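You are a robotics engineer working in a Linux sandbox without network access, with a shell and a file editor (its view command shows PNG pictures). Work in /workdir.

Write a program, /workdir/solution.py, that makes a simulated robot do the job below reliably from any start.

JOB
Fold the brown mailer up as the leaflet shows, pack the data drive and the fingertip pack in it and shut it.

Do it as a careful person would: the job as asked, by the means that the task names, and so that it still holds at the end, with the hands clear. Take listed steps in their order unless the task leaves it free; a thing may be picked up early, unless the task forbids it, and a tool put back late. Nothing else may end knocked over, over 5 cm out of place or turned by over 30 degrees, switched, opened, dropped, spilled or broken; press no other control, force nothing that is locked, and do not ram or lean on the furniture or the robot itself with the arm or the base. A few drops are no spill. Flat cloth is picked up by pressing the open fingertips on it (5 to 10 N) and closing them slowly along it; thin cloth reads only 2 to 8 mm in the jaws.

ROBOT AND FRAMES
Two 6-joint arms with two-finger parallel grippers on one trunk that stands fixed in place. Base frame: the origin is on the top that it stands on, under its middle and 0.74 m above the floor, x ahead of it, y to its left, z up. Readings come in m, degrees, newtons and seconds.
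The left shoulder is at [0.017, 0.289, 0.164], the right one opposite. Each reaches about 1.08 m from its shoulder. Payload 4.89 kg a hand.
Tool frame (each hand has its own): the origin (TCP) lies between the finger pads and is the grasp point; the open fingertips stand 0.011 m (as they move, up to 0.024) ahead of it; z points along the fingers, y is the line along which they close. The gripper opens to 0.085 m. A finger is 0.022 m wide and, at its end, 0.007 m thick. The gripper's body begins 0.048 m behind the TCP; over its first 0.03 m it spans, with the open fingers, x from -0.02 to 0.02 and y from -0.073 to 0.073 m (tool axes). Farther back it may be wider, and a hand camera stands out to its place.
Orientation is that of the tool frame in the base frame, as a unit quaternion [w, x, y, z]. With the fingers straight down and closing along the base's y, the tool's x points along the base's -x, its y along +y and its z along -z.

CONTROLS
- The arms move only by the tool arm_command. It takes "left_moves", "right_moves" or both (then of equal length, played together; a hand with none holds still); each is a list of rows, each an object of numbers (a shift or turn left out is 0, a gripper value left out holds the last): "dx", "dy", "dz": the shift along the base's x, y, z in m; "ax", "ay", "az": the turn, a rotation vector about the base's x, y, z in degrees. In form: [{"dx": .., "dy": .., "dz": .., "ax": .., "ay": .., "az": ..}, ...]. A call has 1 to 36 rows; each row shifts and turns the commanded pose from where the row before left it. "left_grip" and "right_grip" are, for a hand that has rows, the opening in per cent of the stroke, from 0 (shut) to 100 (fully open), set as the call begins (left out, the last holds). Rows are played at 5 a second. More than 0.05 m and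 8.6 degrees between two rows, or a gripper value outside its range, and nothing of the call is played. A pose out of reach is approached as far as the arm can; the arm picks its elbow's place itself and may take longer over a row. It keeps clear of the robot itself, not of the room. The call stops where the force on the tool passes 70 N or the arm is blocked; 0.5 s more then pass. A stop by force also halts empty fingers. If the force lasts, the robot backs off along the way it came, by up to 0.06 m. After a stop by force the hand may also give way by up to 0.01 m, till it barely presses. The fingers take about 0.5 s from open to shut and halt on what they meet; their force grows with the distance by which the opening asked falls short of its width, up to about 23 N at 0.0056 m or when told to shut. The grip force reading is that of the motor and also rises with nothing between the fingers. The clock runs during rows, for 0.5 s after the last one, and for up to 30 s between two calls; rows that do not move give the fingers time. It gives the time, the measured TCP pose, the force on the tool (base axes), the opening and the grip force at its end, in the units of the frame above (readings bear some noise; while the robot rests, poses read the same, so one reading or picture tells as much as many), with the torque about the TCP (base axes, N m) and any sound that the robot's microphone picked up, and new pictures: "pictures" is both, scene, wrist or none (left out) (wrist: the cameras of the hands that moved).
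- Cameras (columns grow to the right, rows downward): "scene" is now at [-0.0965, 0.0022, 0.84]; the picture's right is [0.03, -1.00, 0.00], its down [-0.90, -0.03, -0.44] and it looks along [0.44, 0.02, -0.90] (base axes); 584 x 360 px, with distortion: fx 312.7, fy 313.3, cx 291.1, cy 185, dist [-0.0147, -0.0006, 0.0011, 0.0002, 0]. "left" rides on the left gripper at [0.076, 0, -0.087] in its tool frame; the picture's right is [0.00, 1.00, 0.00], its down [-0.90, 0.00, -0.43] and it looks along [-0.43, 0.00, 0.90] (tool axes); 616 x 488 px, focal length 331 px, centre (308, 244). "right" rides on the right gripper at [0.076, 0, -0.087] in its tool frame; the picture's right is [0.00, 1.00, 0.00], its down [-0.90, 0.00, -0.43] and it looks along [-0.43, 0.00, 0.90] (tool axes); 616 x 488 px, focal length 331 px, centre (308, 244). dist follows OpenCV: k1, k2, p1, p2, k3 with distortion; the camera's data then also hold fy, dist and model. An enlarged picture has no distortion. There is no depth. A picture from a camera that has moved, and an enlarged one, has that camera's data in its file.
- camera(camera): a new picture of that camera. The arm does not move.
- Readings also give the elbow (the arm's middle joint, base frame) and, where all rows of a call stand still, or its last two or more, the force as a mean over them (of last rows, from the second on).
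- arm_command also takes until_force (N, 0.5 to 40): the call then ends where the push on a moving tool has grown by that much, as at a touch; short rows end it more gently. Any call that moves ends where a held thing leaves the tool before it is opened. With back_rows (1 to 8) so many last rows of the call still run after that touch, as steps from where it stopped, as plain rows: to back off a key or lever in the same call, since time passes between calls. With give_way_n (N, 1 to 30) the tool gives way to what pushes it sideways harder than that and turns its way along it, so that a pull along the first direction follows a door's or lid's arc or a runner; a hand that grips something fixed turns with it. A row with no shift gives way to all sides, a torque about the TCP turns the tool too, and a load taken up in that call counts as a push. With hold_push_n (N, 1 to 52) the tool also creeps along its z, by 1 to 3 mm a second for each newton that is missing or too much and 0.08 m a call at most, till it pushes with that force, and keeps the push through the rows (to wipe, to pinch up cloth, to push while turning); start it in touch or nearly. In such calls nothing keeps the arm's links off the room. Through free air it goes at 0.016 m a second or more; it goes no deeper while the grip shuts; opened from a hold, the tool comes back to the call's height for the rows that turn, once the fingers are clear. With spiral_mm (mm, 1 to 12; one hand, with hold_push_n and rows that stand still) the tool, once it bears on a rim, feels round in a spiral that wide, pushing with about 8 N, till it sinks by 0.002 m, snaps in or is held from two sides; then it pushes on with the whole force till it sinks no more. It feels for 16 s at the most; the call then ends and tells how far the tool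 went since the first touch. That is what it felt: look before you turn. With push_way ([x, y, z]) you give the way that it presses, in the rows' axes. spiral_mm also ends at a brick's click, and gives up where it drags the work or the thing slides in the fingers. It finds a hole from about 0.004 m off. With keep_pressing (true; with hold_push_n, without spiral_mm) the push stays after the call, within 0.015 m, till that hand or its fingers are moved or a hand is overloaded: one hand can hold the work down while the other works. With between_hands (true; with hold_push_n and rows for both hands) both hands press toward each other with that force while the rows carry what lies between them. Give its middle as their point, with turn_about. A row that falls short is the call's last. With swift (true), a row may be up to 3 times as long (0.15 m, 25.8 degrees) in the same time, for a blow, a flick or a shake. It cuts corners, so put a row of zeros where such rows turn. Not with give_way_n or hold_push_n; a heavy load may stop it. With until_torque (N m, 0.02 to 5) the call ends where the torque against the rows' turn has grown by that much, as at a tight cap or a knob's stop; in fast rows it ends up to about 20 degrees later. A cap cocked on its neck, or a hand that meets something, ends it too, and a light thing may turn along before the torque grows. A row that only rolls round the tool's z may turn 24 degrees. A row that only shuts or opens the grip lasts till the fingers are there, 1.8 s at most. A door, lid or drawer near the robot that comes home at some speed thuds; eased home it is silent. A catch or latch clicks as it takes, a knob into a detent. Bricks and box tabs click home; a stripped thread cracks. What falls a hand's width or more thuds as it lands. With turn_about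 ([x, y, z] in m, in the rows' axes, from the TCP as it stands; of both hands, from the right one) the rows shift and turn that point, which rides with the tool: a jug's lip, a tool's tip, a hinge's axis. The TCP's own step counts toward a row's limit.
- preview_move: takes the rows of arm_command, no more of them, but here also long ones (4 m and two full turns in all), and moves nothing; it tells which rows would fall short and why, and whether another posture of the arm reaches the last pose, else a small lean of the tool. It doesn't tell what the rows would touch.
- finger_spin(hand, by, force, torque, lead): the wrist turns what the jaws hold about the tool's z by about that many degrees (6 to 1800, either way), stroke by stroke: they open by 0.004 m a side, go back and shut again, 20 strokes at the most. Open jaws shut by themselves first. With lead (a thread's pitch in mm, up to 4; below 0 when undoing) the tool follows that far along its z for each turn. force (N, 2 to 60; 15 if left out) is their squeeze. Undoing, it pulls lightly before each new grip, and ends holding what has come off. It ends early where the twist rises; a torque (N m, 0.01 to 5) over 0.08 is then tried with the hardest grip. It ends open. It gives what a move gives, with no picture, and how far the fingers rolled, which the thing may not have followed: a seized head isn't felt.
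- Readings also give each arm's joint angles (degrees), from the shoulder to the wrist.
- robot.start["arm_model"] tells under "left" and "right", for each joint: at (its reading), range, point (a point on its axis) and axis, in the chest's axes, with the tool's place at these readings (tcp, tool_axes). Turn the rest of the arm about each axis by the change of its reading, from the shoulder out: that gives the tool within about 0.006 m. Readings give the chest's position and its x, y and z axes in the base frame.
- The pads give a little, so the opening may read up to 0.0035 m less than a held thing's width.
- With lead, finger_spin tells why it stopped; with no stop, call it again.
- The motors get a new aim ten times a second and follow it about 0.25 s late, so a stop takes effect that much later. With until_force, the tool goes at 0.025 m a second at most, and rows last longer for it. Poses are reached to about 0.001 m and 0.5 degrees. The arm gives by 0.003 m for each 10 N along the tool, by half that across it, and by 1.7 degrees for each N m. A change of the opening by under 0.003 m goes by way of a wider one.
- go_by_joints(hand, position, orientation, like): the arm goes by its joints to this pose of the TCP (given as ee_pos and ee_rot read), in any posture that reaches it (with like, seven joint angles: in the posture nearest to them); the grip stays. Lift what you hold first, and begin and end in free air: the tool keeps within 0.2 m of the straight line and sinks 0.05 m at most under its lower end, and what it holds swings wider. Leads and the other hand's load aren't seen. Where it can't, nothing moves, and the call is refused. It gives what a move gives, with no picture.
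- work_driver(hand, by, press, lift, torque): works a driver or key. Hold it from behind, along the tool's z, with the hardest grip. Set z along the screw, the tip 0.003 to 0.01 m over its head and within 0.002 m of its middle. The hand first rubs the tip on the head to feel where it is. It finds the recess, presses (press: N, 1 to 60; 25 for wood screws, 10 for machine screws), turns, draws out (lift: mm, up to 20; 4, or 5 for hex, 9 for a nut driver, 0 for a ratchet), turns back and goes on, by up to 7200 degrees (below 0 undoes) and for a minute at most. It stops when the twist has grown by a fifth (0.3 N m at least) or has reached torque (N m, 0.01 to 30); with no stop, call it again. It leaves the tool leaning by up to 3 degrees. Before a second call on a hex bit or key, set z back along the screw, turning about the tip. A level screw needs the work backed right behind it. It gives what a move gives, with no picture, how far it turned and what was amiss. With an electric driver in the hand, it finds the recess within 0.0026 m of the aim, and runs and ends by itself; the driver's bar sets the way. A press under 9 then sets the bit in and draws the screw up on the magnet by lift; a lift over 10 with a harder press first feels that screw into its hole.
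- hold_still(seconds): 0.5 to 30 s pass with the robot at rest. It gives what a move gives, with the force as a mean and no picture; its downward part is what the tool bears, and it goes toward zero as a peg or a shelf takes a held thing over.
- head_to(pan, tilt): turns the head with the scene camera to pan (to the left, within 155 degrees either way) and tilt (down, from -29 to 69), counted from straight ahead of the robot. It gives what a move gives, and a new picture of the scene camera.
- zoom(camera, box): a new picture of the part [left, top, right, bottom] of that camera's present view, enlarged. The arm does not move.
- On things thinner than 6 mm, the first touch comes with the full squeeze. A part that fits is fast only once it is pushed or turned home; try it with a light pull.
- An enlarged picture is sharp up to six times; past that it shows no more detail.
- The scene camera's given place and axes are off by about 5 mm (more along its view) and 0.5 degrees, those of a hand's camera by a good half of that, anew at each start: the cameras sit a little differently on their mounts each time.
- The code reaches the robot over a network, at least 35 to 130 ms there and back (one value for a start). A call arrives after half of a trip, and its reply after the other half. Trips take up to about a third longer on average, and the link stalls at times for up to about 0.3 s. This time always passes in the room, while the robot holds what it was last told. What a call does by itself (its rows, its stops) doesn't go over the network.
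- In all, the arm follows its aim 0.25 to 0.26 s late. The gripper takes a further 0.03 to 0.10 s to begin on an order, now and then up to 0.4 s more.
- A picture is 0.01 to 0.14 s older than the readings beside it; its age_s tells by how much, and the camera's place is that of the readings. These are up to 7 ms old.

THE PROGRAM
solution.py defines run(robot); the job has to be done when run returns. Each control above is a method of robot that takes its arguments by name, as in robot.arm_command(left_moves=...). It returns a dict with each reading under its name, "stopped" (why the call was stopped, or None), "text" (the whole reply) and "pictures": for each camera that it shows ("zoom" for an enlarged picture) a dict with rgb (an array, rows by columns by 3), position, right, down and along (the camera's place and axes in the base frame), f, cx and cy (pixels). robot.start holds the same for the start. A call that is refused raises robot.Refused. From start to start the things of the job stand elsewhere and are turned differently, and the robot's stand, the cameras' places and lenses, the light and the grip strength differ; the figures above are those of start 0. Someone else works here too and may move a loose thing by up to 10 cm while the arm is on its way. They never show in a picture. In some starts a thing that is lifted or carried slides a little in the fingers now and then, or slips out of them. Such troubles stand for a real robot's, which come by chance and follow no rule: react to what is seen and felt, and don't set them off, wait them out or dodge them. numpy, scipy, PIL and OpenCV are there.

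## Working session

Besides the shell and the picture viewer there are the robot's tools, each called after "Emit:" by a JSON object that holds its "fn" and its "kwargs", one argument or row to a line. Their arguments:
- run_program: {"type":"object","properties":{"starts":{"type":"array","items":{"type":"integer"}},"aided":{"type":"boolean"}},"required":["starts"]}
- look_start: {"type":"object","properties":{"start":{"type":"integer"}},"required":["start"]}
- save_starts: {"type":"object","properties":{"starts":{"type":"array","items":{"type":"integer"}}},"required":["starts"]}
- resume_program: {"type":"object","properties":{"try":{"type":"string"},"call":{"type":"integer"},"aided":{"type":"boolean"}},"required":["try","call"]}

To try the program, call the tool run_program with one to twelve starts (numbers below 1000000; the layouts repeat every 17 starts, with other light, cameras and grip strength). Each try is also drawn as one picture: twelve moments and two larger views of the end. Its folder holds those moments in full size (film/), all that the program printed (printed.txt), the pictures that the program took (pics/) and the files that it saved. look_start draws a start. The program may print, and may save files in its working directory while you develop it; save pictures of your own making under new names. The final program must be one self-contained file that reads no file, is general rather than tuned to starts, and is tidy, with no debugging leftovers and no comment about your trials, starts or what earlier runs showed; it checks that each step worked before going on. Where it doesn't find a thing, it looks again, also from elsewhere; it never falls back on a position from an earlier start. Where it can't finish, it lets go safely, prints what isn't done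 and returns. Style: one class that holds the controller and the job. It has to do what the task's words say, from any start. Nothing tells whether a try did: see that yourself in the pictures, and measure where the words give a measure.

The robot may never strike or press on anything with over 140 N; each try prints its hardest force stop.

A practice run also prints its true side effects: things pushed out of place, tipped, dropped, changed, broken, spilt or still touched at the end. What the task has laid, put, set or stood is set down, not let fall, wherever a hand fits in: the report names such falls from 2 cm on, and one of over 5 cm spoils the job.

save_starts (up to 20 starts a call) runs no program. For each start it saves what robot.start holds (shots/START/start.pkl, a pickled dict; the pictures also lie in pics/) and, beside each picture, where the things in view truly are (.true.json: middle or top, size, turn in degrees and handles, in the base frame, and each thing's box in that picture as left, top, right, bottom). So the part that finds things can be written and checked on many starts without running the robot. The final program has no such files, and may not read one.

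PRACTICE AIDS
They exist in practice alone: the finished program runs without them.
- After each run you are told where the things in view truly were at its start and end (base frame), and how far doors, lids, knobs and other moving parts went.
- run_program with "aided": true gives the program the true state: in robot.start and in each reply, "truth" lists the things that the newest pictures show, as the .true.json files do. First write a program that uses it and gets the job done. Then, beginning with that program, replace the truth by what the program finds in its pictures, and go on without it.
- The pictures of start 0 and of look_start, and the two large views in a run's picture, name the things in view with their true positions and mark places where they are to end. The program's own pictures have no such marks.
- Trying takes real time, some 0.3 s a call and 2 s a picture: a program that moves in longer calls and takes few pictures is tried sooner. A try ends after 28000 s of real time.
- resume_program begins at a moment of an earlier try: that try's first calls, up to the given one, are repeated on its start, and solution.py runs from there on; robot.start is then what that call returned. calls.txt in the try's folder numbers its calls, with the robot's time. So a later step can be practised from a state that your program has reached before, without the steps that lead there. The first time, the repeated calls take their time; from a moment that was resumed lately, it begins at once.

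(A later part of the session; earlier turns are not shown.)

Emit:
{"fn": "run_program", "kwargs": {
  "starts": [1022,1023,1024,1025,1026,1027,1028,1029,1030,1031,1032,1033]
}}

```text
start 1022: the program ran to its end; ended at 747 s after 336 calls; force stops 0; side effects: none; picture: runs/058_start1022/film.png
truly, at the start (base frame, m): brown mailer middle [0.278, -0.135, 0.002], turned 64.0 degrees; data drive middle [0.295, -0.452, 0.008], turned 24.0 degrees; brown mailer inside top [0.274, -0.133, 0.003], turned 64.0 degrees; fingertip pack middle [0.318, 0.262, 0.01], turned 113.0 degrees; brown mailer right front ear middle [0.424, -0.056, 0.002], turned to -0.0 degrees (shut 90.0, open 0.0); brown mailer right wall top middle [0.354, 0.022, 0.002], turned to 0.0 degrees (shut 90.0, open 0.0); brown mailer right outer wall middle [0.339, -0.009, 0.002], turned to 0.0 degrees (shut 90.0, open 0.0); brown mailer right inner wall middle [0.369, 0.053, 0.002], turned to 0.0 degrees (shut 90.0, open 0.0); brown mailer front wall middle [0.366, -0.178, 0.002], turned to 0.0 degrees (shut 90.0, open 0.0); brown mailer left front ear middle [0.306, -0.298, 0.002], turned to -0.0 degrees (shut 90.0, open 0.0); brown mailer right back ear middle [0.25, 0.029, 0.002], turned to 0.0 degrees (shut 90.0, open 0.0); brown mailer left outer wall middle [0.217, -0.261, 0.002], turned to 0.0 degrees (shut 90.0, open 0.0); brown mailer back wall middle [0.19, -0.092, 0.002], turned to -0.0 degrees (shut 90.0, open 0.0); brown mailer right lid wing middle [0.154, 0.059, 0.002], turned to 0.0 degrees (shut 90.0, open 0.0)
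truly, at the end (base frame, m): brown mailer middle [0.367, 0.003, 0.002], turned 90.0 degrees; brown mailer right wall top middle [0.367, 0.108, 0.064], turned to 93.7 degrees (shut 90.0, open 0.0); brown mailer left wall top middle [0.366, -0.102, 0.064], turned to 92.1 degrees (shut 90.0, open 0.0); brown mailer right outer wall middle [0.367, 0.111, 0.033], turned to 89.6 degrees (shut 90.0, open 0.0); brown mailer left outer wall middle [0.366, -0.106, 0.033], turned to 89.6 degrees (shut 90.0, open 0.0); brown mailer right lid wing middle [0.368, 0.099, 0.039], turned to 92.0 degrees (shut 90.0, open 0.0); brown mailer right inner wall middle [0.367, 0.104, 0.033], turned to 85.6 degrees (shut 90.0, open 0.0); brown mailer left lid wing middle [0.366, -0.093, 0.039], turned to 91.9 degrees (shut 90.0, open 0.0); brown mailer left inner wall middle [0.366, -0.099, 0.033], turned to 87.3 degrees (shut 90.0, open 0.0); brown mailer lid middle [0.366, 0.003, 0.062], turned to 90.8 degrees (shut 90.0, open 0.0); brown mailer front wall middle [0.434, 0.002, 0.033], turned to 88.2 degrees (shut 90.0, open 0.0); brown mailer tuck flap middle [0.43, 0.002, 0.032], turned to 88.8 degrees (shut 90.0, open 0.0); brown mailer back wall middle [0.301, 0.003, 0.033], turned to 91.2 degrees (shut 90.0, open 0.0)
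truly, parts that move: brown mailer right front ear turns from 90 (shut) to 0 (open) degrees: -0 at the start, -0 to 149.7 on the way, 89.6 at the end; brown mailer right wall top turns from 90 (shut) to 0 (open) degrees: 0 at the start, 0 to 99.1 on the way, 93.7 at the end; brown mailer right outer wall turns from 90 (shut) to 0 (open) degrees: 0 at the start, -1 to 90.4 on the way, 89.6 at the end; brown mailer right inner wall turns from 90 (shut) to 0 (open) degrees: 0 at the start, 0 to 109.4 on the way, 85.6 at the end; brown mailer front wall turns from 90 (shut) to 0 (open) degrees: 0 at the start, 0 to 134.1 on the way, 88.2 at the end; brown mailer left front ear turns from 90 (shut) to 0 (open) degrees: -0 at the start, -1.9 to 153.8 on the way, 89.6 at the end; brown mailer right back ear turns from 90 (shut) to 0 (open) degrees: 0 at the start, -38 to 148.4 on the way, 89.6 at the end; brown mailer left outer wall turns from 90 (shut) to 0 (open) degrees: 0 at the start, -2.1 to 90.4 on the way, 89.6 at the end
While packing the fingertip pack: the fingertip pack is not where it was
The mailer is folded, packed and shut.

start 1023: the program ran to its end; ended at 717 s after 316 calls; force stops 0; side effects: none; picture: runs/058_start1023/film.png
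truly, at the start (base frame, m): brown mailer middle [0.184, -0.084, 0.002], turned 80.0 degrees; data drive middle [0.236, -0.417, 0.008], turned 20.0 degrees; brown mailer inside top [0.18, -0.083, 0.003], turned 80.0 degrees; fingertip pack middle [0.13, 0.278, 0.01], turned 111.0 degrees; brown mailer right front ear middle [0.303, 0.032, 0.002], turned to -0.0 degrees (shut 90.0, open 0.0); brown mailer front wall middle [0.281, -0.101, 0.002], turned to 0.0 degrees (shut 90.0, open 0.0)
truly, at the end (base frame, m): brown mailer middle [0.264, -0.003, 0.002], turned 90.0 degrees; brown mailer left wall top middle [0.264, -0.109, 0.064], turned to 93.5 degrees (shut 90.0, open 0.0); brown mailer right wall top middle [0.264, 0.102, 0.065], turned to 89.4 degrees (shut 90.0, open 0.0); brown mailer left outer wall middle [0.264, -0.112, 0.033], turned to 89.6 degrees (shut 90.0, open 0.0); brown mailer left lid wing middle [0.265, -0.099, 0.04], turned to 92.9 degrees (shut 90.0, open 0.0); brown mailer right outer wall middle [0.264, 0.105, 0.033], turned to 89.6 degrees (shut 90.0, open 0.0); brown mailer left inner wall middle [0.264, -0.105, 0.033], turned to 85.9 degrees (shut 90.0, open 0.0); brown mailer right lid wing middle [0.265, 0.092, 0.04], turned to 93.5 degrees (shut 90.0, open 0.0); brown mailer right inner wall middle [0.264, 0.098, 0.034], turned to 90.0 degrees (shut 90.0, open 0.0); brown mailer tuck flap middle [0.328, -0.003, 0.035], turned to 90.1 degrees (shut 90.0, open 0.0); brown mailer front wall middle [0.332, -0.003, 0.033], turned to 88.4 degrees (shut 90.0, open 0.0); brown mailer lid middle [0.264, -0.003, 0.064], turned to 89.4 degrees (shut 90.0, open 0.0)
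truly, parts that move: brown mailer right front ear turns from 90 (shut) to 0 (open) degrees: -0 at the start, -1.1 to 153.1 on the way, 89.6 at the end; brown mailer front wall turns from 90 (shut) to 0 (open) degrees: 0 at the start, 0 to 134.5 on the way, 88.4 at the end; brown mailer left front ear turns from 90 (shut) to 0 (open) degrees: -0 at the start, -0.3 to 149.5 on the way, 89.6 at the end; brown mailer right inner wall turns from 90 (shut) to 0 (open) degrees: 0 at the start, 0 to 110.5 on the way, 90 at the end; brown mailer right wall top turns from 90 (shut) to 0 (open) degrees: 0 at the start, -0.1 to 99.3 on the way, 89.4 at the end; brown mailer right outer wall turns from 90 (shut) to 0 (open) degrees: 0 at the start, -2.2 to 90.4 on the way, 89.6 at the end; brown mailer left outer wall turns from 90 (shut) to 0 (open) degrees: 0 at the start, -0.7 to 90.4 on the way, 89.6 at the end; brown mailer left wall top turns from 90 (shut) to 0 (open) degrees: 0 at the start, 0 to 98.1 on the way, 93.5 at the end
The mailer is folded, packed and shut.

start 1024: the program ran to its end; ended at 798 s after 352 calls; force stops 0; side effects: none; picture: runs/058_start1024/film.png
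truly, at the start (base frame, m): brown mailer middle [0.297, 0.178, 0.002], turned 60.0 degrees; data drive middle [0.06, -0.16, 0.008], turned 110.0 degrees; brown mailer inside top [0.293, 0.18, 0.003], turned 60.0 degrees; fingertip pack middle [0.237, 0.571, 0.01], turned -157.0 degrees; brown mailer front wall middle [0.381, 0.129, 0.002], turned to 0.0 degrees (shut 90.0, open 0.0); brown mailer right front ear middle [0.448, 0.246, 0.002], turned to -0.0 degrees (shut 90.0, open 0.0); brown mailer left front ear middle [0.313, 0.013, 0.002], turned to -0.0 degrees (shut 90.0, open 0.0); brown mailer right outer wall middle [0.367, 0.299, 0.002], turned to 0.0 degrees (shut 90.0, open 0.0); brown mailer left outer wall middle [0.227, 0.056, 0.002], turned to 0.0 degrees (shut 90.0, open 0.0); brown mailer right wall top middle [0.384, 0.329, 0.002], turned to 0.0 degrees (shut 90.0, open 0.0); brown mailer left wall top middle [0.209, 0.026, 0.002], turned to 0.0 degrees (shut 90.0, open 0.0); brown mailer right inner wall middle [0.401, 0.359, 0.002], turned to 0.0 degrees (shut 90.0, open 0.0); brown mailer left inner wall middle [0.192, -0.004, 0.002], turned to 0.0 degrees (shut 90.0, open 0.0); brown mailer back wall middle [0.212, 0.227, 0.002], turned to -0.0 degrees (shut 90.0, open 0.0); brown mailer right back ear middle [0.28, 0.343, 0.002], turned to 0.0 degrees (shut 90.0, open 0.0); brown mailer left back ear middle [0.146, 0.109, 0.002], turned to 0.0 degrees (shut 90.0, open 0.0)
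truly, at the end (base frame, m): brown mailer middle [0.351, 0.002, 0.002], turned 90.0 degrees; brown mailer right wall top middle [0.352, 0.107, 0.064], turned to 93.9 degrees (shut 90.0, open 0.0); brown mailer left wall top middle [0.351, -0.104, 0.064], turned to 93.9 degrees (shut 90.0, open 0.0); brown mailer right outer wall middle [0.352, 0.11, 0.033], turned to 89.6 degrees (shut 90.0, open 0.0); brown mailer left outer wall middle [0.351, -0.107, 0.033], turned to 89.6 degrees (shut 90.0, open 0.0); brown mailer right lid wing middle [0.352, 0.097, 0.039], turned to 94.1 degrees (shut 90.0, open 0.0); brown mailer right inner wall middle [0.352, 0.103, 0.033], turned to 85.4 degrees (shut 90.0, open 0.0); brown mailer left lid wing middle [0.352, -0.095, 0.039], turned to 91.5 degrees (shut 90.0, open 0.0); brown mailer left inner wall middle [0.351, -0.1, 0.033], turned to 85.4 degrees (shut 90.0, open 0.0); brown mailer lid middle [0.351, 0.002, 0.063], turned to 90.4 degrees (shut 90.0, open 0.0); brown mailer front wall middle [0.419, 0.001, 0.033], turned to 88.1 degrees (shut 90.0, open 0.0); brown mailer tuck flap middle [0.415, 0.001, 0.033], turned to 89.2 degrees (shut 90.0, open 0.0); brown mailer back wall middle [0.285, 0.002, 0.033], turned to 91.2 degrees (shut 90.0, open 0.0)
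truly, parts that move: brown mailer front wall turns from 90 (shut) to 0 (open) degrees: 0 at the start, -0.9 to 133.1 on the way, 88.1 at the end; brown mailer right front ear turns from 90 (shut) to 0 (open) degrees: -0 at the start, -3.9 to 153.9 on the way, 89.6 at the end; brown mailer left front ear turns from 90 (shut) to 0 (open) degrees: -0 at the start, -0 to 150.1 on the way, 89.6 at the end; brown mailer right outer wall turns from 90 (shut) to 0 (open) degrees: 0 at the start, -2.5 to 90.4 on the way, 89.6 at the end; brown mailer left outer wall turns from 90 (shut) to 0 (open) degrees: 0 at the start, -0.2 to 90.4 on the way, 89.6 at the end; brown mailer right wall top turns from 90 (shut) to 0 (open) degrees: 0 at the start, 0 to 99 on the way, 93.9 at the end; brown mailer left wall top turns from 90 (shut) to 0 (open) degrees: 0 at the start, 0 to 98.7 on the way, 93.9 at the end; brown mailer right inner wall turns from 90 (shut) to 0 (open) degrees: 0 at the start, 0 to 105.4 on the way, 85.4 at the end
The mailer is folded, packed and shut.

start 1025: the program ran to its end; ended at 714 s after 317 calls; force stops 0; side effects: none; picture: runs/058_start1025/film.png
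truly, at the start (base frame, m): brown mailer middle [0.227, 0.051, 0.002], turned 108.0 degrees; data drive middle [0.226, -0.377, 0.008], turned 58.0 degrees; brown mailer inside top [0.223, 0.05, 0.003], turned 108.0 degrees; fingertip pack middle [0.207, 0.379, 0.01], turned 145.0 degrees; brown mailer left front ear middle [0.361, -0.048, 0.002], turned to -0.0 degrees (shut 90.0, open 0.0); brown mailer left inner wall middle [0.291, -0.148, 0.002], turned to 0.0 degrees (shut 90.0, open 0.0); brown mailer left wall top middle [0.281, -0.115, 0.002], turned to 0.0 degrees (shut 90.0, open 0.0); brown mailer left outer wall middle [0.27, -0.082, 0.002], turned to 0.0 degrees (shut 90.0, open 0.0); brown mailer front wall middle [0.32, 0.081, 0.002], turned to 0.0 degrees (shut 90.0, open 0.0); brown mailer left back ear middle [0.176, -0.107, 0.002], turned to 0.0 degrees (shut 90.0, open 0.0)
truly, at the end (base frame, m): brown mailer middle [0.306, 0.002, 0.002], turned 88.0 degrees; brown mailer right wall top middle [0.31, 0.107, 0.065], turned to 89.0 degrees (shut 90.0, open 0.0); brown mailer left wall top middle [0.302, -0.104, 0.065], turned to 89.9 degrees (shut 90.0, open 0.0); brown mailer right outer wall middle [0.31, 0.11, 0.033], turned to 89.6 degrees (shut 90.0, open 0.0); brown mailer right lid wing middle [0.31, 0.098, 0.04], turned to 92.1 degrees (shut 90.0, open 0.0); brown mailer left outer wall middle [0.302, -0.107, 0.033], turned to 89.6 degrees (shut 90.0, open 0.0); brown mailer right inner wall middle [0.31, 0.103, 0.034], turned to 90.3 degrees (shut 90.0, open 0.0); brown mailer left lid wing middle [0.304, -0.094, 0.04], turned to 93.4 degrees (shut 90.0, open 0.0); brown mailer left inner wall middle [0.302, -0.1, 0.034], turned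 to 89.5 degrees (shut 90.0, open 0.0); brown mailer lid middle [0.306, 0.002, 0.063], turned to 89.8 degrees (shut 90.0, open 0.0); brown mailer tuck flap middle [0.37, -0.001, 0.034], turned to 89.8 degrees (shut 90.0, open 0.0); brown mailer front wall middle [0.373, -0.001, 0.033], turned to 88.6 degrees (shut 90.0, open 0.0); brown mailer back wall middle [0.24, 0.004, 0.033], turned to 91.2 degrees (shut 90.0, open 0.0)
truly, parts that move: brown mailer left front ear turns from 90 (shut) to 0 (open) degrees: -0 at the start, -2.1 to 151.7 on the way, 89.6 at the end; brown mailer left inner wall turns from 90 (shut) to 0 (open) degrees: 0 at the start, 0 to 109.4 on the way, 89.5 at the end; brown mailer left wall top turns from 90 (shut) to 0 (open) degrees: 0 at the start, -0.1 to 99 on the way, 89.9 at the end; brown mailer left outer wall turns from 90 (shut) to 0 (open) degrees: 0 at the start, -2.3 to 90.4 on the way, 89.6 at the end; brown mailer front wall turns from 90 (shut) to 0 (open) degrees: 0 at the start, 0 to 134.4 on the way, 88.6 at the end; brown mailer left back ear turns from 90 (shut) to 0 (open) degrees: 0 at the start, -46.4 to 149.4 on the way, 89.6 at the end; brown mailer right front ear turns from 90 (shut) to 0 (open) degrees: -0 at the start, -0.1 to 149.2 on the way, 89.6 at the end; brown mailer right outer wall turns from 90 (shut) to 0 (open) degrees: 0 at the start, -0.7 to 90.4 on the way, 89.6 at the end
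The mailer is folded, packed and shut.

start 1026: the program ran to its end; ended at 845 s after 365 calls; force stops 0; side effects: none; picture: runs/058_start1026/film.png
truly, at the start (base frame, m): brown mailer middle [0.261, -0.047, 0.002], turned 70.0 degrees; brown mailer inside top [0.258, -0.045, 0.003], turned 70.0 degrees; fingertip pack middle [0.162, 0.283, 0.01], turned -114.0 degrees; brown mailer right front ear middle [0.399, 0.046, 0.002], turned to -0.0 degrees (shut 90.0, open 0.0); brown mailer right inner wall middle [0.334, 0.149, 0.002], turned to 0.0 degrees (shut 90.0, open 0.0); brown mailer right wall top middle [0.322, 0.117, 0.002], turned to 0.0 degrees (shut 90.0, open 0.0); brown mailer right outer wall middle [0.31, 0.085, 0.002], turned to 0.0 degrees (shut 90.0, open 0.0); brown mailer front wall middle [0.353, -0.081, 0.002], turned to 0.0 degrees (shut 90.0, open 0.0); brown mailer right back ear middle [0.217, 0.113, 0.002], turned to 0.0 degrees (shut 90.0, open 0.0)
truly, at the end (base frame, m): brown mailer middle [0.309, 0.005, 0.002], turned 90.0 degrees; brown mailer right wall top middle [0.309, 0.11, 0.065], turned to 85.2 degrees (shut 90.0, open 0.0); brown mailer left wall top middle [0.31, -0.1, 0.065], turned to 89.8 degrees (shut 90.0, open 0.0); brown mailer right outer wall middle [0.309, 0.113, 0.033], turned to 89.6 degrees (shut 90.0, open 0.0); brown mailer right lid wing middle [0.31, 0.101, 0.04], turned to 92.6 degrees (shut 90.0, open 0.0); brown mailer right inner wall middle [0.309, 0.106, 0.034], turned to 94.1 degrees (shut 90.0, open 0.0); brown mailer left outer wall middle [0.31, -0.104, 0.033], turned to 89.6 degrees (shut 90.0, open 0.0); brown mailer left lid wing middle [0.311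, -0.091, 0.04], turned to 93.2 degrees (shut 90.0, open 0.0); brown mailer left inner wall middle [0.31, -0.096, 0.034], turned to 89.5 degrees (shut 90.0, open 0.0); brown mailer lid middle [0.309, 0.005, 0.063], turned to 89.9 degrees (shut 90.0, open 0.0); brown mailer tuck flap middle [0.373, 0.005, 0.034], turned to 89.7 degrees (shut 90.0, open 0.0); brown mailer front wall middle [0.377, 0.005, 0.033], turned to 88.5 degrees (shut 90.0, open 0.0); brown mailer back wall middle [0.244, 0.004, 0.033], turned to 91.2 degrees (shut 90.0, open 0.0)
truly, parts that move: brown mailer right front ear turns from 90 (shut) to 0 (open) degrees: -0 at the start, -2.9 to 152.4 on the way, 89.6 at the end; brown mailer right inner wall turns from 90 (shut) to 0 (open) degrees: 0 at the start, 0 to 108.7 on the way, 94.1 at the end; brown mailer right wall top turns from 90 (shut) to 0 (open) degrees: 0 at the start, -0.1 to 99.4 on the way, 85.2 at the end; brown mailer right outer wall turns from 90 (shut) to 0 (open) degrees: 0 at the start, -3.2 to 90.4 on the way, 89.6 at the end; brown mailer front wall turns from 90 (shut) to 0 (open) degrees: 0 at the start, 0 to 134.6 on the way, 88.5 at the end; brown mailer right back ear turns from 90 (shut) to 0 (open) degrees: 0 at the start, -50.2 to 147.4 on the way, 89.6 at the end; brown mailer left front ear turns from 90 (shut) to 0 (open) degrees: -0 at the start, -0.3 to 150.3 on the way, 89.6 at the end; brown mailer left outer wall turns from 90 (shut) to 0 (open) degrees: 0 at the start, -1.3 to 90.4 on the way, 89.6 at the end
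While packing the data drive: stopped in row 10 (right hand): the held thing left the tool; the commanded pose is now the measured one
The mailer is folded, packed and shut.

start 1027: the program ran to its end; ended at 899 s after 376 calls; force stops 0; side effects: none; picture: runs/058_start1027/film.png
truly, at the start (base frame, m): brown mailer middle [0.25, 0.056, 0.002], turned 102.0 degrees; data drive middle [0.082, -0.269, 0.008], turned -84.0 degrees; brown mailer inside top [0.246, 0.055, 0.003], turned 102.0 degrees; fingertip pack middle [0.288, 0.357, 0.01], turned -80.0 degrees; brown mailer right front ear middle [0.317, 0.208, 0.002], turned to -0.0 degrees (shut 90.0, open 0.0); brown mailer right inner wall middle [0.207, 0.261, 0.002], turned to 0.0 degrees (shut 90.0, open 0.0); brown mailer right wall top middle [0.214, 0.227, 0.002], turned to 0.0 degrees (shut 90.0, open 0.0); brown mailer right outer wall middle [0.221, 0.193, 0.002], turned to 0.0 degrees (shut 90.0, open 0.0)
truly, at the end (base frame, m): brown mailer middle [0.316, 0.001, 0.002], turned 89.0 degrees; brown mailer right wall top middle [0.318, 0.106, 0.065], turned to 87.4 degrees (shut 90.0, open 0.0); brown mailer left wall top middle [0.314, -0.104, 0.064], turned to 91.5 degrees (shut 90.0, open 0.0); brown mailer right outer wall middle [0.318, 0.11, 0.033], turned to 89.6 degrees (shut 90.0, open 0.0); brown mailer right lid wing middle [0.319, 0.097, 0.04], turned to 91.9 degrees (shut 90.0, open 0.0); brown mailer left outer wall middle [0.314, -0.108, 0.033], turned to 89.6 degrees (shut 90.0, open 0.0); brown mailer right inner wall middle [0.318, 0.102, 0.034], turned to 91.9 degrees (shut 90.0, open 0.0); brown mailer left lid wing middle [0.315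, -0.095, 0.04], turned to 93.2 degrees (shut 90.0, open 0.0); brown mailer left inner wall middle [0.314, -0.1, 0.033], turned to 87.8 degrees (shut 90.0, open 0.0); brown mailer lid middle [0.316, 0.001, 0.064], turned to 89.3 degrees (shut 90.0, open 0.0); brown mailer tuck flap middle [0.38, 0.0, 0.035], turned to 90.2 degrees (shut 90.0, open 0.0); brown mailer front wall middle [0.383, 0.0, 0.033], turned to 88.6 degrees (shut 90.0, open 0.0); brown mailer back wall middle [0.25, 0.002, 0.033], turned to 91.2 degrees (shut 90.0, open 0.0)
truly, parts that move: brown mailer right front ear turns from 90 (shut) to 0 (open) degrees: -0 at the start, -0 to 153.1 on the way, 89.6 at the end; brown mailer right inner wall turns from 90 (shut) to 0 (open) degrees: 0 at the start, 0 to 109 on the way, 91.9 at the end; brown mailer right wall top turns from 90 (shut) to 0 (open) degrees: 0 at the start, 0 to 99 on the way, 87.4 at the end; brown mailer right outer wall turns from 90 (shut) to 0 (open) degrees: 0 at the start, 0 to 90.4 on the way, 89.6 at the end; brown mailer front wall turns from 90 (shut) to 0 (open) degrees: 0 at the start, -0.2 to 134.3 on the way, 88.6 at the end; brown mailer left inner wall turns from 90 (shut) to 0 (open) degrees: 0 at the start, 0 to 108.9 on the way, 87.8 at the end; brown mailer left front ear turns from 90 (shut) to 0 (open) degrees: -0 at the start, -2.5 to 151.3 on the way, 89.6 at the end; brown mailer left wall top turns from 90 (shut) to 0 (open) degrees: 0 at the start, 0 to 99.5 on the way, 91.5 at the end
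The mailer is folded, packed and shut.

start 1028: the program ran to its end; ended at 840 s after 392 calls; force stops 0; side effects: none; picture: runs/058_start1028/film.png
truly, at the start (base frame, m): brown mailer middle [0.213, -0.011, 0.002], turned 72.0 degrees; data drive middle [0.203, -0.366, 0.008], turned -79.0 degrees; brown mailer inside top [0.209, -0.01, 0.003], turned 72.0 degrees; fingertip pack middle [0.166, 0.289, 0.01], turned 148.0 degrees; brown mailer right front ear middle [0.346, 0.088, 0.002], turned to -0.0 degrees (shut 90.0, open 0.0); piece of cord middle [-0.016, -0.584, 0.003]; brown mailer right inner wall middle [0.276, 0.188, 0.002], turned to 0.0 degrees (shut 90.0, open 0.0); brown mailer right wall top middle [0.266, 0.155, 0.002], turned to 0.0 degrees (shut 90.0, open 0.0); brown mailer right outer wall middle [0.255, 0.122, 0.002], turned to 0.0 degrees (shut 90.0, open 0.0)
truly, at the end (base frame, m): brown mailer middle [0.305, -0.003, 0.002], turned 89.0 degrees; brown mailer left wall top middle [0.302, -0.108, 0.064], turned to 92.8 degrees (shut 90.0, open 0.0); brown mailer right wall top middle [0.308, 0.102, 0.065], turned to 88.3 degrees (shut 90.0, open 0.0); brown mailer left outer wall middle [0.302, -0.112, 0.033], turned to 89.6 degrees (shut 90.0, open 0.0); brown mailer left lid wing middle [0.303, -0.099, 0.039], turned to 93.2 degrees (shut 90.0, open 0.0); brown mailer left inner wall middle [0.302, -0.105, 0.033], turned to 86.5 degrees (shut 90.0, open 0.0); brown mailer right outer wall middle [0.308, 0.105, 0.033], turned to 89.6 degrees (shut 90.0, open 0.0); brown mailer right inner wall middle [0.308, 0.098, 0.034], turned to 91.0 degrees (shut 90.0, open 0.0); brown mailer right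 lid wing middle [0.308, 0.092, 0.039], turned to 93.4 degrees (shut 90.0, open 0.0); brown mailer front wall middle [0.372, -0.005, 0.033], turned to 88.3 degrees (shut 90.0, open 0.0); brown mailer lid middle [0.305, -0.003, 0.062], turned to 90.8 degrees (shut 90.0, open 0.0); brown mailer tuck flap middle [0.369, -0.005, 0.032], turned to 88.8 degrees (shut 90.0, open 0.0); brown mailer back wall middle [0.239, -0.002, 0.033], turned to 91.2 degrees (shut 90.0, open 0.0)
truly, parts that move: brown mailer right front ear turns from 90 (shut) to 0 (open) degrees: -0 at the start, -0.1 to 150.3 on the way, 89.6 at the end; brown mailer right inner wall turns from 90 (shut) to 0 (open) degrees: 0 at the start, 0 to 109.4 on the way, 91 at the end; brown mailer right wall top turns from 90 (shut) to 0 (open) degrees: 0 at the start, -0.5 to 99.2 on the way, 88.3 at the end; brown mailer right outer wall turns from 90 (shut) to 0 (open) degrees: 0 at the start, -1.4 to 90.4 on the way, 89.6 at the end; brown mailer left front ear turns from 90 (shut) to 0 (open) degrees: -0 at the start, -2.4 to 151.4 on the way, 89.6 at the end; brown mailer front wall turns from 90 (shut) to 0 (open) degrees: 0 at the start, 0 to 134.1 on the way, 88.3 at the end; brown mailer left outer wall turns from 90 (shut) to 0 (open) degrees: 0 at the start, -6.7 to 90.4 on the way, 89.6 at the end; brown mailer right back ear turns from 90 (shut) to 0 (open) degrees: 0 at the start, -37.2 to 151.5 on the way, 89.6 at the end
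While folding the front and back walls: the blank is not at the edge of the table
While packing the data drive: stopped in row 6 (right hand): the held thing left the tool; the commanded pose is now the measured one
The mailer is folded, packed and shut.

start 1029: the program ran to its end; ended at 755 s after 346 calls; force stops 0; side effects: none; picture: runs/058_start1029/film.png
truly, at the start (base frame, m): brown mailer middle [0.278, -0.025, 0.002], turned 79.0 degrees; brown mailer inside top [0.274, -0.024, 0.003], turned 79.0 degrees; fingertip pack middle [0.127, 0.248, 0.01], turned -178.0 degrees; brown mailer right front ear middle [0.398, 0.09, 0.002], turned to -0.0 degrees (shut 90.0, open 0.0); brown mailer front wall middle [0.374, -0.043, 0.002], turned to 0.0 degrees (shut 90.0, open 0.0); brown mailer right inner wall middle [0.316, 0.181, 0.002], turned to 0.0 degrees (shut 90.0, open 0.0); brown mailer right wall top middle [0.31, 0.147, 0.002], turned to 0.0 degrees (shut 90.0, open 0.0); brown mailer right outer wall middle [0.304, 0.113, 0.002], turned to 0.0 degrees (shut 90.0, open 0.0)
truly, at the end (base frame, m): brown mailer middle [0.356, 0.008, 0.002], turned 90.0 degrees; brown mailer right wall top middle [0.356, 0.113, 0.065], turned to 86.8 degrees (shut 90.0, open 0.0); brown mailer left wall top middle [0.356, -0.097, 0.064], turned to 92.4 degrees (shut 90.0, open 0.0); brown mailer right outer wall middle [0.356, 0.116, 0.033], turned to 89.6 degrees (shut 90.0, open 0.0); brown mailer right lid wing middle [0.357, 0.103, 0.04], turned to 93.0 degrees (shut 90.0, open 0.0); brown mailer right inner wall middle [0.356, 0.109, 0.034], turned to 92.5 degrees (shut 90.0, open 0.0); brown mailer left outer wall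 middle [0.356, -0.101, 0.033], turned to 89.6 degrees (shut 90.0, open 0.0); brown mailer left lid wing middle [0.357, -0.088, 0.04], turned to 93.4 degrees (shut 90.0, open 0.0); brown mailer left inner wall middle [0.356, -0.094, 0.033], turned to 87.0 degrees (shut 90.0, open 0.0); brown mailer lid middle [0.356, 0.008, 0.064], turned to 89.4 degrees (shut 90.0, open 0.0); brown mailer tuck flap middle [0.42, 0.008, 0.035], turned to 90.2 degrees (shut 90.0, open 0.0); brown mailer front wall middle [0.423, 0.008, 0.033], turned to 88.4 degrees (shut 90.0, open 0.0); brown mailer back wall middle [0.29, 0.008, 0.033], turned to 91.2 degrees (shut 90.0, open 0.0)
truly, parts that move: brown mailer right front ear turns from 90 (shut) to 0 (open) degrees: -0 at the start, -0 to 150.9 on the way, 89.6 at the end; brown mailer front wall turns from 90 (shut) to 0 (open) degrees: 0 at the start, 0 to 134.2 on the way, 88.4 at the end; brown mailer right inner wall turns from 90 (shut) to 0 (open) degrees: 0 at the start, 0 to 102.8 on the way, 92.5 at the end; brown mailer right wall top turns from 90 (shut) to 0 (open) degrees: 0 at the start, 0 to 99.4 on the way, 86.8 at the end; brown mailer right outer wall turns from 90 (shut) to 0 (open) degrees: 0 at the start, -1 to 90.4 on the way, 89.6 at the end; brown mailer left front ear turns from 90 (shut) to 0 (open) degrees: -0 at the start, -3.4 to 152.5 on the way, 89.6 at the end; brown mailer left outer wall turns from 90 (shut) to 0 (open) degrees: 0 at the start, -4.6 to 90.4 on the way, 89.6 at the end; brown mailer left wall top turns from 90 (shut) to 0 (open) degrees: 0 at the start, -0.1 to 99.5 on the way, 92.4 at the end
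The mailer is folded, packed and shut.

start 1030: the program ran to its end; ended at 753 s after 341 calls; force stops 0; side effects: none; picture: runs/058_start1030/film.png
truly, at the start (base frame, m): brown mailer middle [0.24, -0.012, 0.002], turned 82.0 degrees; data drive middle [0.251, -0.317, 0.008], turned -144.0 degrees; brown mailer inside top [0.236, -0.012, 0.003], turned 82.0 degrees; fingertip pack middle [0.199, 0.273, 0.01], turned -169.0 degrees; brown mailer left front ear middle [0.317, -0.16, 0.002], turned to -0.0 degrees (shut 90.0, open 0.0); brown mailer right front ear middle [0.355, 0.107, 0.002], turned to -0.0 degrees (shut 90.0, open 0.0)
truly, at the end (base frame, m): brown mailer middle [0.308, -0.002, 0.002], turned 89.0 degrees; brown mailer left wall top middle [0.307, -0.107, 0.064], turned to 93.4 degrees (shut 90.0, open 0.0); brown mailer right wall top middle [0.31, 0.103, 0.064], turned to 92.9 degrees (shut 90.0, open 0.0); brown mailer left outer wall middle [0.307, -0.11, 0.033], turned to 89.6 degrees (shut 90.0, open 0.0); brown mailer right outer wall middle [0.31, 0.107, 0.033], turned to 89.6 degrees (shut 90.0, open 0.0); brown mailer left lid wing middle [0.308, -0.098, 0.04], turned to 92.3 degrees (shut 90.0, open 0.0); brown mailer left inner wall middle [0.307, -0.103, 0.033], turned to 85.9 degrees (shut 90.0, open 0.0); brown mailer right lid wing middle [0.31, 0.095, 0.04], turned to 91.0 degrees (shut 90.0, open 0.0); brown mailer right inner wall middle [0.309, 0.099, 0.033], turned to 86.4 degrees (shut 90.0, open 0.0); brown mailer lid middle [0.308, -0.002, 0.064], turned to 89.7 degrees (shut 90.0, open 0.0); brown mailer tuck flap middle [0.372, -0.003, 0.034], turned to 89.9 degrees (shut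 90.0, open 0.0); brown mailer front wall middle [0.375, -0.003, 0.033], turned to 88.9 degrees (shut 90.0, open 0.0); brown mailer back wall middle [0.242, -0.001, 0.033], turned to 91.2 degrees (shut 90.0, open 0.0)
truly, parts that move: brown mailer left front ear turns from 90 (shut) to 0 (open) degrees: -0 at the start, -0.5 to 150.2 on the way, 89.6 at the end; brown mailer right front ear turns from 90 (shut) to 0 (open) degrees: -0 at the start, -2.3 to 154.2 on the way, 89.6 at the end; brown mailer right wall top turns from 90 (shut) to 0 (open) degrees: 0 at the start, 0 to 99.1 on the way, 92.9 at the end; brown mailer right inner wall turns from 90 (shut) to 0 (open) degrees: 0 at the start, 0 to 109.4 on the way, 86.4 at the end; brown mailer right outer wall turns from 90 (shut) to 0 (open) degrees: 0 at the start, -2.6 to 90.4 on the way, 89.6 at the end; brown mailer front wall turns from 90 (shut) to 0 (open) degrees: 0 at the start, 0 to 134.7 on the way, 88.9 at the end; brown mailer left outer wall turns from 90 (shut) to 0 (open) degrees: 0 at the start, -0.5 to 90.4 on the way, 89.6 at the end; brown mailer left wall top turns from 90 (shut) to 0 (open) degrees: 0 at the start, 0 to 99.1 on the way, 93.4 at the end
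The mailer is folded, packed and shut.

start 1031: the program ran to its end; ended at 776 s after 344 calls; force stops 0; side effects: none; picture: runs/058_start1031/film.png
truly, at the start (base frame, m): brown mailer middle [0.17, -0.001, 0.002], turned 79.0 degrees; data drive middle [0.241, -0.348, 0.008], turned 160.0 degrees; brown mailer inside top [0.166, 0.0, 0.003], turned 79.0 degrees; fingertip pack middle [0.04, 0.245, 0.01], turned 109.0 degrees; brown mailer right front ear middle [0.291, 0.112, 0.002], turned to -0.0 degrees (shut 90.0, open 0.0); brown mailer front wall middle [0.266, -0.02, 0.002], turned to 0.0 degrees (shut 90.0, open 0.0); brown mailer right wall top middle [0.204, 0.17, 0.002], turned to 0.0 degrees (shut 90.0, open 0.0); brown mailer right inner wall middle [0.211, 0.204, 0.002], turned to 0.0 degrees (shut 90.0, open 0.0); brown mailer right outer wall middle [0.197, 0.136, 0.002], turned to 0.0 degrees (shut 90.0, open 0.0)
truly, at the end (base frame, m): brown mailer middle [0.255, 0.003, 0.002], turned 90.0 degrees; brown mailer right wall top middle [0.255, 0.109, 0.064], turned to 93.5 degrees (shut 90.0, open 0.0); brown mailer left wall top middle [0.256, -0.102, 0.065], turned to 87.0 degrees (shut 90.0, open 0.0); brown mailer right outer wall middle [0.255, 0.112, 0.033], turned to 89.6 degrees (shut 90.0, open 0.0); brown mailer right lid wing middle [0.255, 0.1, 0.039], turned to 91.3 degrees (shut 90.0, open 0.0); brown mailer left outer wall middle [0.256, -0.105, 0.033], turned to 89.6 degrees (shut 90.0, open 0.0); brown mailer right inner wall middle [0.255, 0.105, 0.033], turned to 85.8 degrees (shut 90.0, open 0.0); brown mailer left inner wall middle [0.256, -0.098, 0.034], turned to 92.3 degrees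 (shut 90.0, open 0.0); brown mailer left lid wing middle [0.257, -0.093, 0.039], turned to 91.7 degrees (shut 90.0, open 0.0); brown mailer front wall middle [0.323, 0.004, 0.033], turned to 88.6 degrees (shut 90.0, open 0.0); brown mailer tuck flap middle [0.319, 0.004, 0.032], turned to 88.8 degrees (shut 90.0, open 0.0); brown mailer lid middle [0.255, 0.003, 0.062], turned to 90.8 degrees (shut 90.0, open 0.0)
truly, parts that move: brown mailer right front ear turns from 90 (shut) to 0 (open) degrees: -0 at the start, -0.1 to 152.8 on the way, 89.6 at the end; brown mailer front wall turns from 90 (shut) to 0 (open) degrees: 0 at the start, 0 to 134.1 on the way, 88.6 at the end; brown mailer right wall top turns from 90 (shut) to 0 (open) degrees: 0 at the start, 0 to 99.1 on the way, 93.5 at the end; brown mailer right inner wall turns from 90 (shut) to 0 (open) degrees: 0 at the start, 0 to 109.4 on the way, 85.8 at the end; brown mailer right outer wall turns from 90 (shut) to 0 (open) degrees: 0 at the start, 0 to 90.4 on the way, 89.6 at the end; brown mailer left front ear turns from 90 (shut) to 0 (open) degrees: -0 at the start, -2 to 149.9 on the way, 89.6 at the end; brown mailer left outer wall turns from 90 (shut) to 0 (open) degrees: 0 at the start, -3 to 90.4 on the way, 89.6 at the end; brown mailer left wall top turns from 90 (shut) to 0 (open) degrees: 0 at the start, 0 to 98.9 on the way, 87 at the end
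The mailer is folded, packed and shut.

start 1032: the program ran to its end; ended at 878 s after 385 calls; force stops 0; side effects: none; picture: runs/058_start1032/film.png
truly, at the start (base frame, m): brown mailer middle [0.277, -0.054, 0.002], turned 100.0 degrees; data drive middle [0.153, -0.307, 0.008], turned -16.0 degrees; brown mailer inside top [0.273, -0.055, 0.003], turned 100.0 degrees; fingertip pack middle [0.187, 0.296, 0.01], turned 29.0 degrees; brown mailer right front ear middle [0.348, 0.096, 0.002], turned to -0.0 degrees (shut 90.0, open 0.0); brown mailer front wall middle [0.374, -0.036, 0.002], turned to 0.0 degrees (shut 90.0, open 0.0); brown mailer right outer wall middle [0.252, 0.084, 0.002], turned to 0.0 degrees (shut 90.0, open 0.0); brown mailer right wall top middle [0.246, 0.118, 0.002], turned to 0.0 degrees (shut 90.0, open 0.0); brown mailer right inner wall middle [0.24, 0.152, 0.002], turned to 0.0 degrees (shut 90.0, open 0.0)
truly, at the end (base frame, m): brown mailer middle [0.36, 0.001, 0.002], turned 90.0 degrees; brown mailer right wall top middle [0.359, 0.106, 0.064], turned to 93.2 degrees (shut 90.0, open 0.0); brown mailer left wall top middle [0.361, -0.104, 0.064], turned to 94.4 degrees (shut 90.0, open 0.0); brown mailer right outer wall middle [0.359, 0.11, 0.033], turned to 89.6 degrees (shut 90.0, open 0.0); brown mailer left outer wall middle [0.361, -0.107, 0.033], turned to 89.6 degrees (shut 90.0, open 0.0); brown mailer right lid wing middle [0.36, 0.097, 0.039], turned to 93.3 degrees (shut 90.0, open 0.0); brown mailer right inner wall middle [0.359, 0.103, 0.033], turned to 86.2 degrees (shut 90.0, open 0.0); brown mailer left lid wing middle [0.362, -0.094, 0.039], turned to 93.0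 degrees (shut 90.0, open 0.0); brown mailer left inner wall middle [0.361, -0.1, 0.033], turned to 84.9 degrees (shut 90.0, open 0.0); brown mailer lid middle [0.36, 0.001, 0.063], turned to 90.2 degrees (shut 90.0, open 0.0); brown mailer tuck flap middle [0.424, 0.002, 0.033], turned to 89.4 degrees (shut 90.0, open 0.0); brown mailer front wall middle [0.427, 0.002, 0.033], turned to 88.6 degrees (shut 90.0, open 0.0); brown mailer back wall middle [0.294, 0.001, 0.033], turned to 91.2 degrees (shut 90.0, open 0.0)
truly, parts that move: brown mailer right front ear turns from 90 (shut) to 0 (open) degrees: -0 at the start, -4.1 to 150.2 on the way, 89.6 at the end; brown mailer front wall turns from 90 (shut) to 0 (open) degrees: 0 at the start, -0.4 to 134.7 on the way, 88.6 at the end; brown mailer right outer wall turns from 90 (shut) to 0 (open) degrees: 0 at the start, -3.3 to 90.4 on the way, 89.6 at the end; brown mailer right wall top turns from 90 (shut) to 0 (open) degrees: 0 at the start, 0 to 98.9 on the way, 93.2 at the end; brown mailer right inner wall turns from 90 (shut) to 0 (open) degrees: 0 at the start, 0 to 109 on the way, 86.2 at the end; brown mailer left front ear turns from 90 (shut) to 0 (open) degrees: -0 at the start, -0.4 to 152.1 on the way, 89.6 at the end; brown mailer left outer wall turns from 90 (shut) to 0 (open) degrees: 0 at the start, -0.8 to 90.4 on the way, 89.6 at the end; brown mailer left wall top turns from 90 (shut) to 0 (open) degrees: 0 at the start, 0 to 99.1 on the way, 94.4 at the end
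The mailer is folded, packed and shut.

start 1033: the program ran to its end; ended at 746 s after 341 calls; force stops 0; side effects: none; picture: runs/058_start1033/film.png
truly, at the start (base frame, m): brown mailer middle [0.251, -0.004, 0.002], turned 70.0 degrees; data drive middle [0.196, -0.36, 0.008], turned -24.0 degrees; brown mailer inside top [0.247, -0.003, 0.003], turned 70.0 degrees; fingertip pack middle [0.233, 0.412, 0.01], turned -20.0 degrees; brown mailer right front ear middle [0.387, 0.09, 0.002], turned to -0.0 degrees (shut 90.0, open 0.0); brown mailer right inner wall middle [0.322, 0.192, 0.002], turned to 0.0 degrees (shut 90.0, open 0.0); brown mailer right wall top middle [0.31, 0.16, 0.002], turned to 0.0 degrees (shut 90.0, open 0.0); brown mailer right outer wall middle [0.298, 0.127, 0.002], turned to 0.0 degrees (shut 90.0, open 0.0); brown mailer right back ear middle [0.205, 0.155, 0.002], turned to 0.0 degrees (shut 90.0, open 0.0); brown mailer front wall middle [0.343, -0.038, 0.002], turned to 0.0 degrees (shut 90.0, open 0.0)
truly, at the end (base frame, m): brown mailer middle [0.307, -0.002, 0.002], turned 89.0 degrees; brown mailer left wall top middle [0.305, -0.108, 0.064], turned to 93.4 degrees (shut 90.0, open 0.0); brown mailer right wall top middle [0.309, 0.103, 0.064], turned to 93.1 degrees (shut 90.0, open 0.0); brown mailer left outer wall middle [0.305, -0.111, 0.033], turned to 89.6 degrees (shut 90.0, open 0.0); brown mailer left lid wing middle [0.306, -0.099, 0.04], turned to 91.3 degrees (shut 90.0, open 0.0); brown mailer right outer wall middle [0.309, 0.106, 0.033], turned to 89.6 degrees (shut 90.0, open 0.0); brown mailer left inner wall middle [0.305, -0.104, 0.033], turned to 85.9 degrees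 (shut 90.0, open 0.0); brown mailer right lid wing middle [0.31, 0.094, 0.04], turned to 91.4 degrees (shut 90.0, open 0.0); brown mailer right inner wall middle [0.309, 0.099, 0.033], turned to 86.3 degrees (shut 90.0, open 0.0); brown mailer lid middle [0.307, -0.002, 0.063], turned to 90.0 degrees (shut 90.0, open 0.0); brown mailer front wall middle [0.374, -0.004, 0.033], turned to 88.7 degrees (shut 90.0, open 0.0); brown mailer tuck flap middle [0.371, -0.004, 0.034], turned to 89.6 degrees (shut 90.0, open 0.0); brown mailer back wall middle [0.241, -0.001, 0.033], turned to 91.2 degrees (shut 90.0, open 0.0)
truly, parts that move: brown mailer right front ear turns from 90 (shut) to 0 (open) degrees: -0 at the start, -1.9 to 152.4 on the way, 89.6 at the end; brown mailer right inner wall turns from 90 (shut) to 0 (open) degrees: 0 at the start, 0 to 109.9 on the way, 86.3 at the end; brown mailer right wall top turns from 90 (shut) to 0 (open) degrees: 0 at the start, 0 to 99.2 on the way, 93.1 at the end; brown mailer right outer wall turns from 90 (shut) to 0 (open) degrees: 0 at the start, -3.6 to 90.4 on the way, 89.6 at the end; brown mailer right back ear turns from 90 (shut) to 0 (open) degrees: 0 at the start, -47.3 to 147.6 on the way, 89.6 at the end; brown mailer front wall turns from 90 (shut) to 0 (open) degrees: 0 at the start, 0 to 134.4 on the way, 88.7 at the end; brown mailer left front ear turns from 90 (shut) to 0 (open) degrees: -0 at the start, -0.1 to 150.7 on the way, 89.6 at the end; brown mailer left outer wall turns from 90 (shut) to 0 (open) degrees: 0 at the start, -0.6 to 90.4 on the way, 89.6 at the end
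The mailer is folded, packed and shut.
```

```bash
cd /workdir; cmp solution.py tmp/final_058.py && echo same; wc solution.py; pgrep -af gmap2; wc -l tmp/gmap2.txt; grep -c -- '--' tmp/gmap2.txt; tail -5 tmp/gmap2.txt; ls runs | tail -15; ls runs/058_start1022/pics | head -100
```

```text
same
 1692 10119 81772 solution.py
400 tmp/gmap2.txt
8
16 fing [152.0, 226.0, -44.0] 215 171 bearing 65 yaw-rel 20 Rf:L(25, 0, 0, 24)t0->[300. 405.   0.] 9
3 data [203.0, -453.0, 17.0] 147 98 bearing -13 yaw-rel 30 Pr(30, 180, 0, 0) 0
0 data [331.0, -462.0, 83.0] 274 250 bearing -9 yaw-rel -88 Pr(25, 180, 0, 0) 1
11 fing [-28.0, 262.0, 105.0] 181 138 bearing 119 yaw-rel 44 Pl(30, 0, 0, 0) 1
4 data [21.0, -150.0, 102.0] 273 230 bearing 98 yaw-rel 4 Rd:R(10, 0, 0, 0)t0->[ 300. -405.    0.] 13
057_start1018
057_start1019
057_start1021
058_start1022
058_start1023
058_start1024
058_start1025
058_start1026
058_start1027
058_start1028
058_start1029
058_start1030
058_start1031
058_start1032
058_start1033
000_left.json
000_left.png
000_right.json
000_right.png
000_scene.json
000_scene.png
001_scene.json
001_scene.png
003_left.json
003_left.png
004_right.json
004_right.png
007_left.json
007_left.png
008_right.json
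008_right.png
009_scene.json
009_scene.png
010_zoom.json
010_zoom.png
013_left.json
013_left.png
014_right.json
014_right.png
015_zoom.json
015_zoom.png
018_left.json
018_left.png
019_right.json
019_right.png
020_zoom.json
020_zoom.png
042_zoom.json
042_zoom.png
048_zoom.json
048_zoom.png
076_zoom.json
076_zoom.png
079_zoom.json
079_zoom.png
084_zoom.json
084_zoom.png
086_zoom.json
086_zoom.png
106_left.json
106_left.png
107_right.json
107_right.png
108_zoom.json
108_zoom.png
141_zoom.json
141_zoom.png
148_zoom.json
148_zoom.png
156_left.json
156_left.png
157_right.json
157_right.png
158_zoom.json
158_zoom.png
161_zoom.json
161_zoom.png
166_zoom.json
166_zoom.png
168_zoom.json
168_zoom.png
186_left.json
186_left.png
187_right.json
187_right.png
188_zoom.json
188_zoom.png
210_zoom.json
210_zoom.png
217_zoom.json
217_zoom.png
225_left.json
225_left.png
226_right.json
226_right.png
227_zoom.json
227_zoom.png
231_right.json
231_right.png
232_zoom.json
232_zoom.png
247_right.json
247_right.png
249_left.json
249_left.png
250_right.json
250_right.png
251_zoom.json
251_zoom.png
256_left.json
256_left.png
257_zoom.json
257_zoom.png
262_left.json
262_left.png
```

```bash
cd /workdir; grep -- '--' tmp/gmap2.txt; cat mont.py; ls runs/058_start1022/pics/*.png | tail -25; ls runs/058_start1022 runs/058_start1022/film
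```

```text
7 data [18.0, -281.0, -91.0] 146 98 bearing 107 yaw-rel -18 -- timeout 50
3 fing [189.0, 208.0, 111.0] 249 208 bearing 59 yaw-rel -11 -- no hand can take the 53
3 fing [174.0, 208.0, 109.0] 240 200 bearing 62 yaw-rel -9 -- no hand can take the 14
9 fing [65.0, 315.0, -171.0] 105 80 bearing 87 yaw-rel -84 -- no hand can take the 6
9 fing [78.0, 301.0, -172.0] 121 97 bearing 81 yaw-rel 90 -- no hand can take the 6
16 fing [226.0, 209.0, -49.0] 268 231 bearing 52 yaw-rel 3 -- no hand can take the 10
9 fing [63.0, 248.0, -182.0] 172 148 bearing 89 yaw-rel 87 -- timeout 50
9 fing [42.0, 196.0, -176.0] 224 198 bearing 95 yaw-rel -82 -- timeout 50
import cv2,sys,numpy as np,os
def mont(fs,out,cols=3,w=None):
    ims=[cv2.imread(f) for f in fs]
    w=w or ims[0].shape[1]
    ims=[cv2.resize(i,(w,int(i.shape[0]*w/i.shape[1])),interpolation=cv2.INTER_AREA) for i in ims]
    h=max(i.shape[0] for i in ims)
    o=[]
    for f,i in zip(fs,ims):
        c=np.zeros((h,w,3),np.uint8); c[:i.shape[0]]=i
        cv2.putText(c,os.path.basename(f)[:-4],(3,14),0,0.5,(0,255,255),1); o.append(c)
    while len(o)%cols: o.append(o[0]*0)
    cv2.imwrite(out,np.vstack([np.hstack(o[r:r+cols]) for r in range(0,len(o),cols)]))
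if __name__=='__main__':
    mont(sys.argv[3:],'tmp/a.png',int(sys.argv[1]),int(sys.argv[2]))
runs/058_start1022/pics/296_zoom.png
runs/058_start1022/pics/300_zoom.png
runs/058_start1022/pics/312_left.png
runs/058_start1022/pics/313_right.png
runs/058_start1022/pics/314_zoom.png
runs/058_start1022/pics/315_left.png
runs/058_start1022/pics/317_right.png
runs/058_start1022/pics/318_zoom.png
runs/058_start1022/pics/320_zoom.png
runs/058_start1022/pics/323_zoom.png
runs/058_start1022/pics/336_left.png
runs/058_start1022/pics/337_right.png
runs/058_start1022/pics/338_zoom.png
runs/058_start1022/pics/339_left.png
runs/058_start1022/pics/340_right.png
runs/058_start1022/pics/341_zoom.png
runs/058_start1022/pics/343_zoom.png
runs/058_start1022/pics/346_zoom.png
runs/058_start1022/pics/352_left.png
runs/058_start1022/pics/353_zoom.png
runs/058_start1022/pics/357_left.png
runs/058_start1022/pics/358_zoom.png
runs/058_start1022/pics/378_left.png
runs/058_start1022/pics/379_right.png
runs/058_start1022/pics/380_zoom.png
runs/058_start1022:
calls.txt
film
film.png
pics
printed.txt
solution.py

runs/058_start1022/film:
00_0s.png
01_33s.png
02_68s.png
03_95s.png
04_124s.png
05_172s.png
06_242s.png
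07_301s.png
08_374s.png
09_469s.png
10_622s.png
11_747s.png
```

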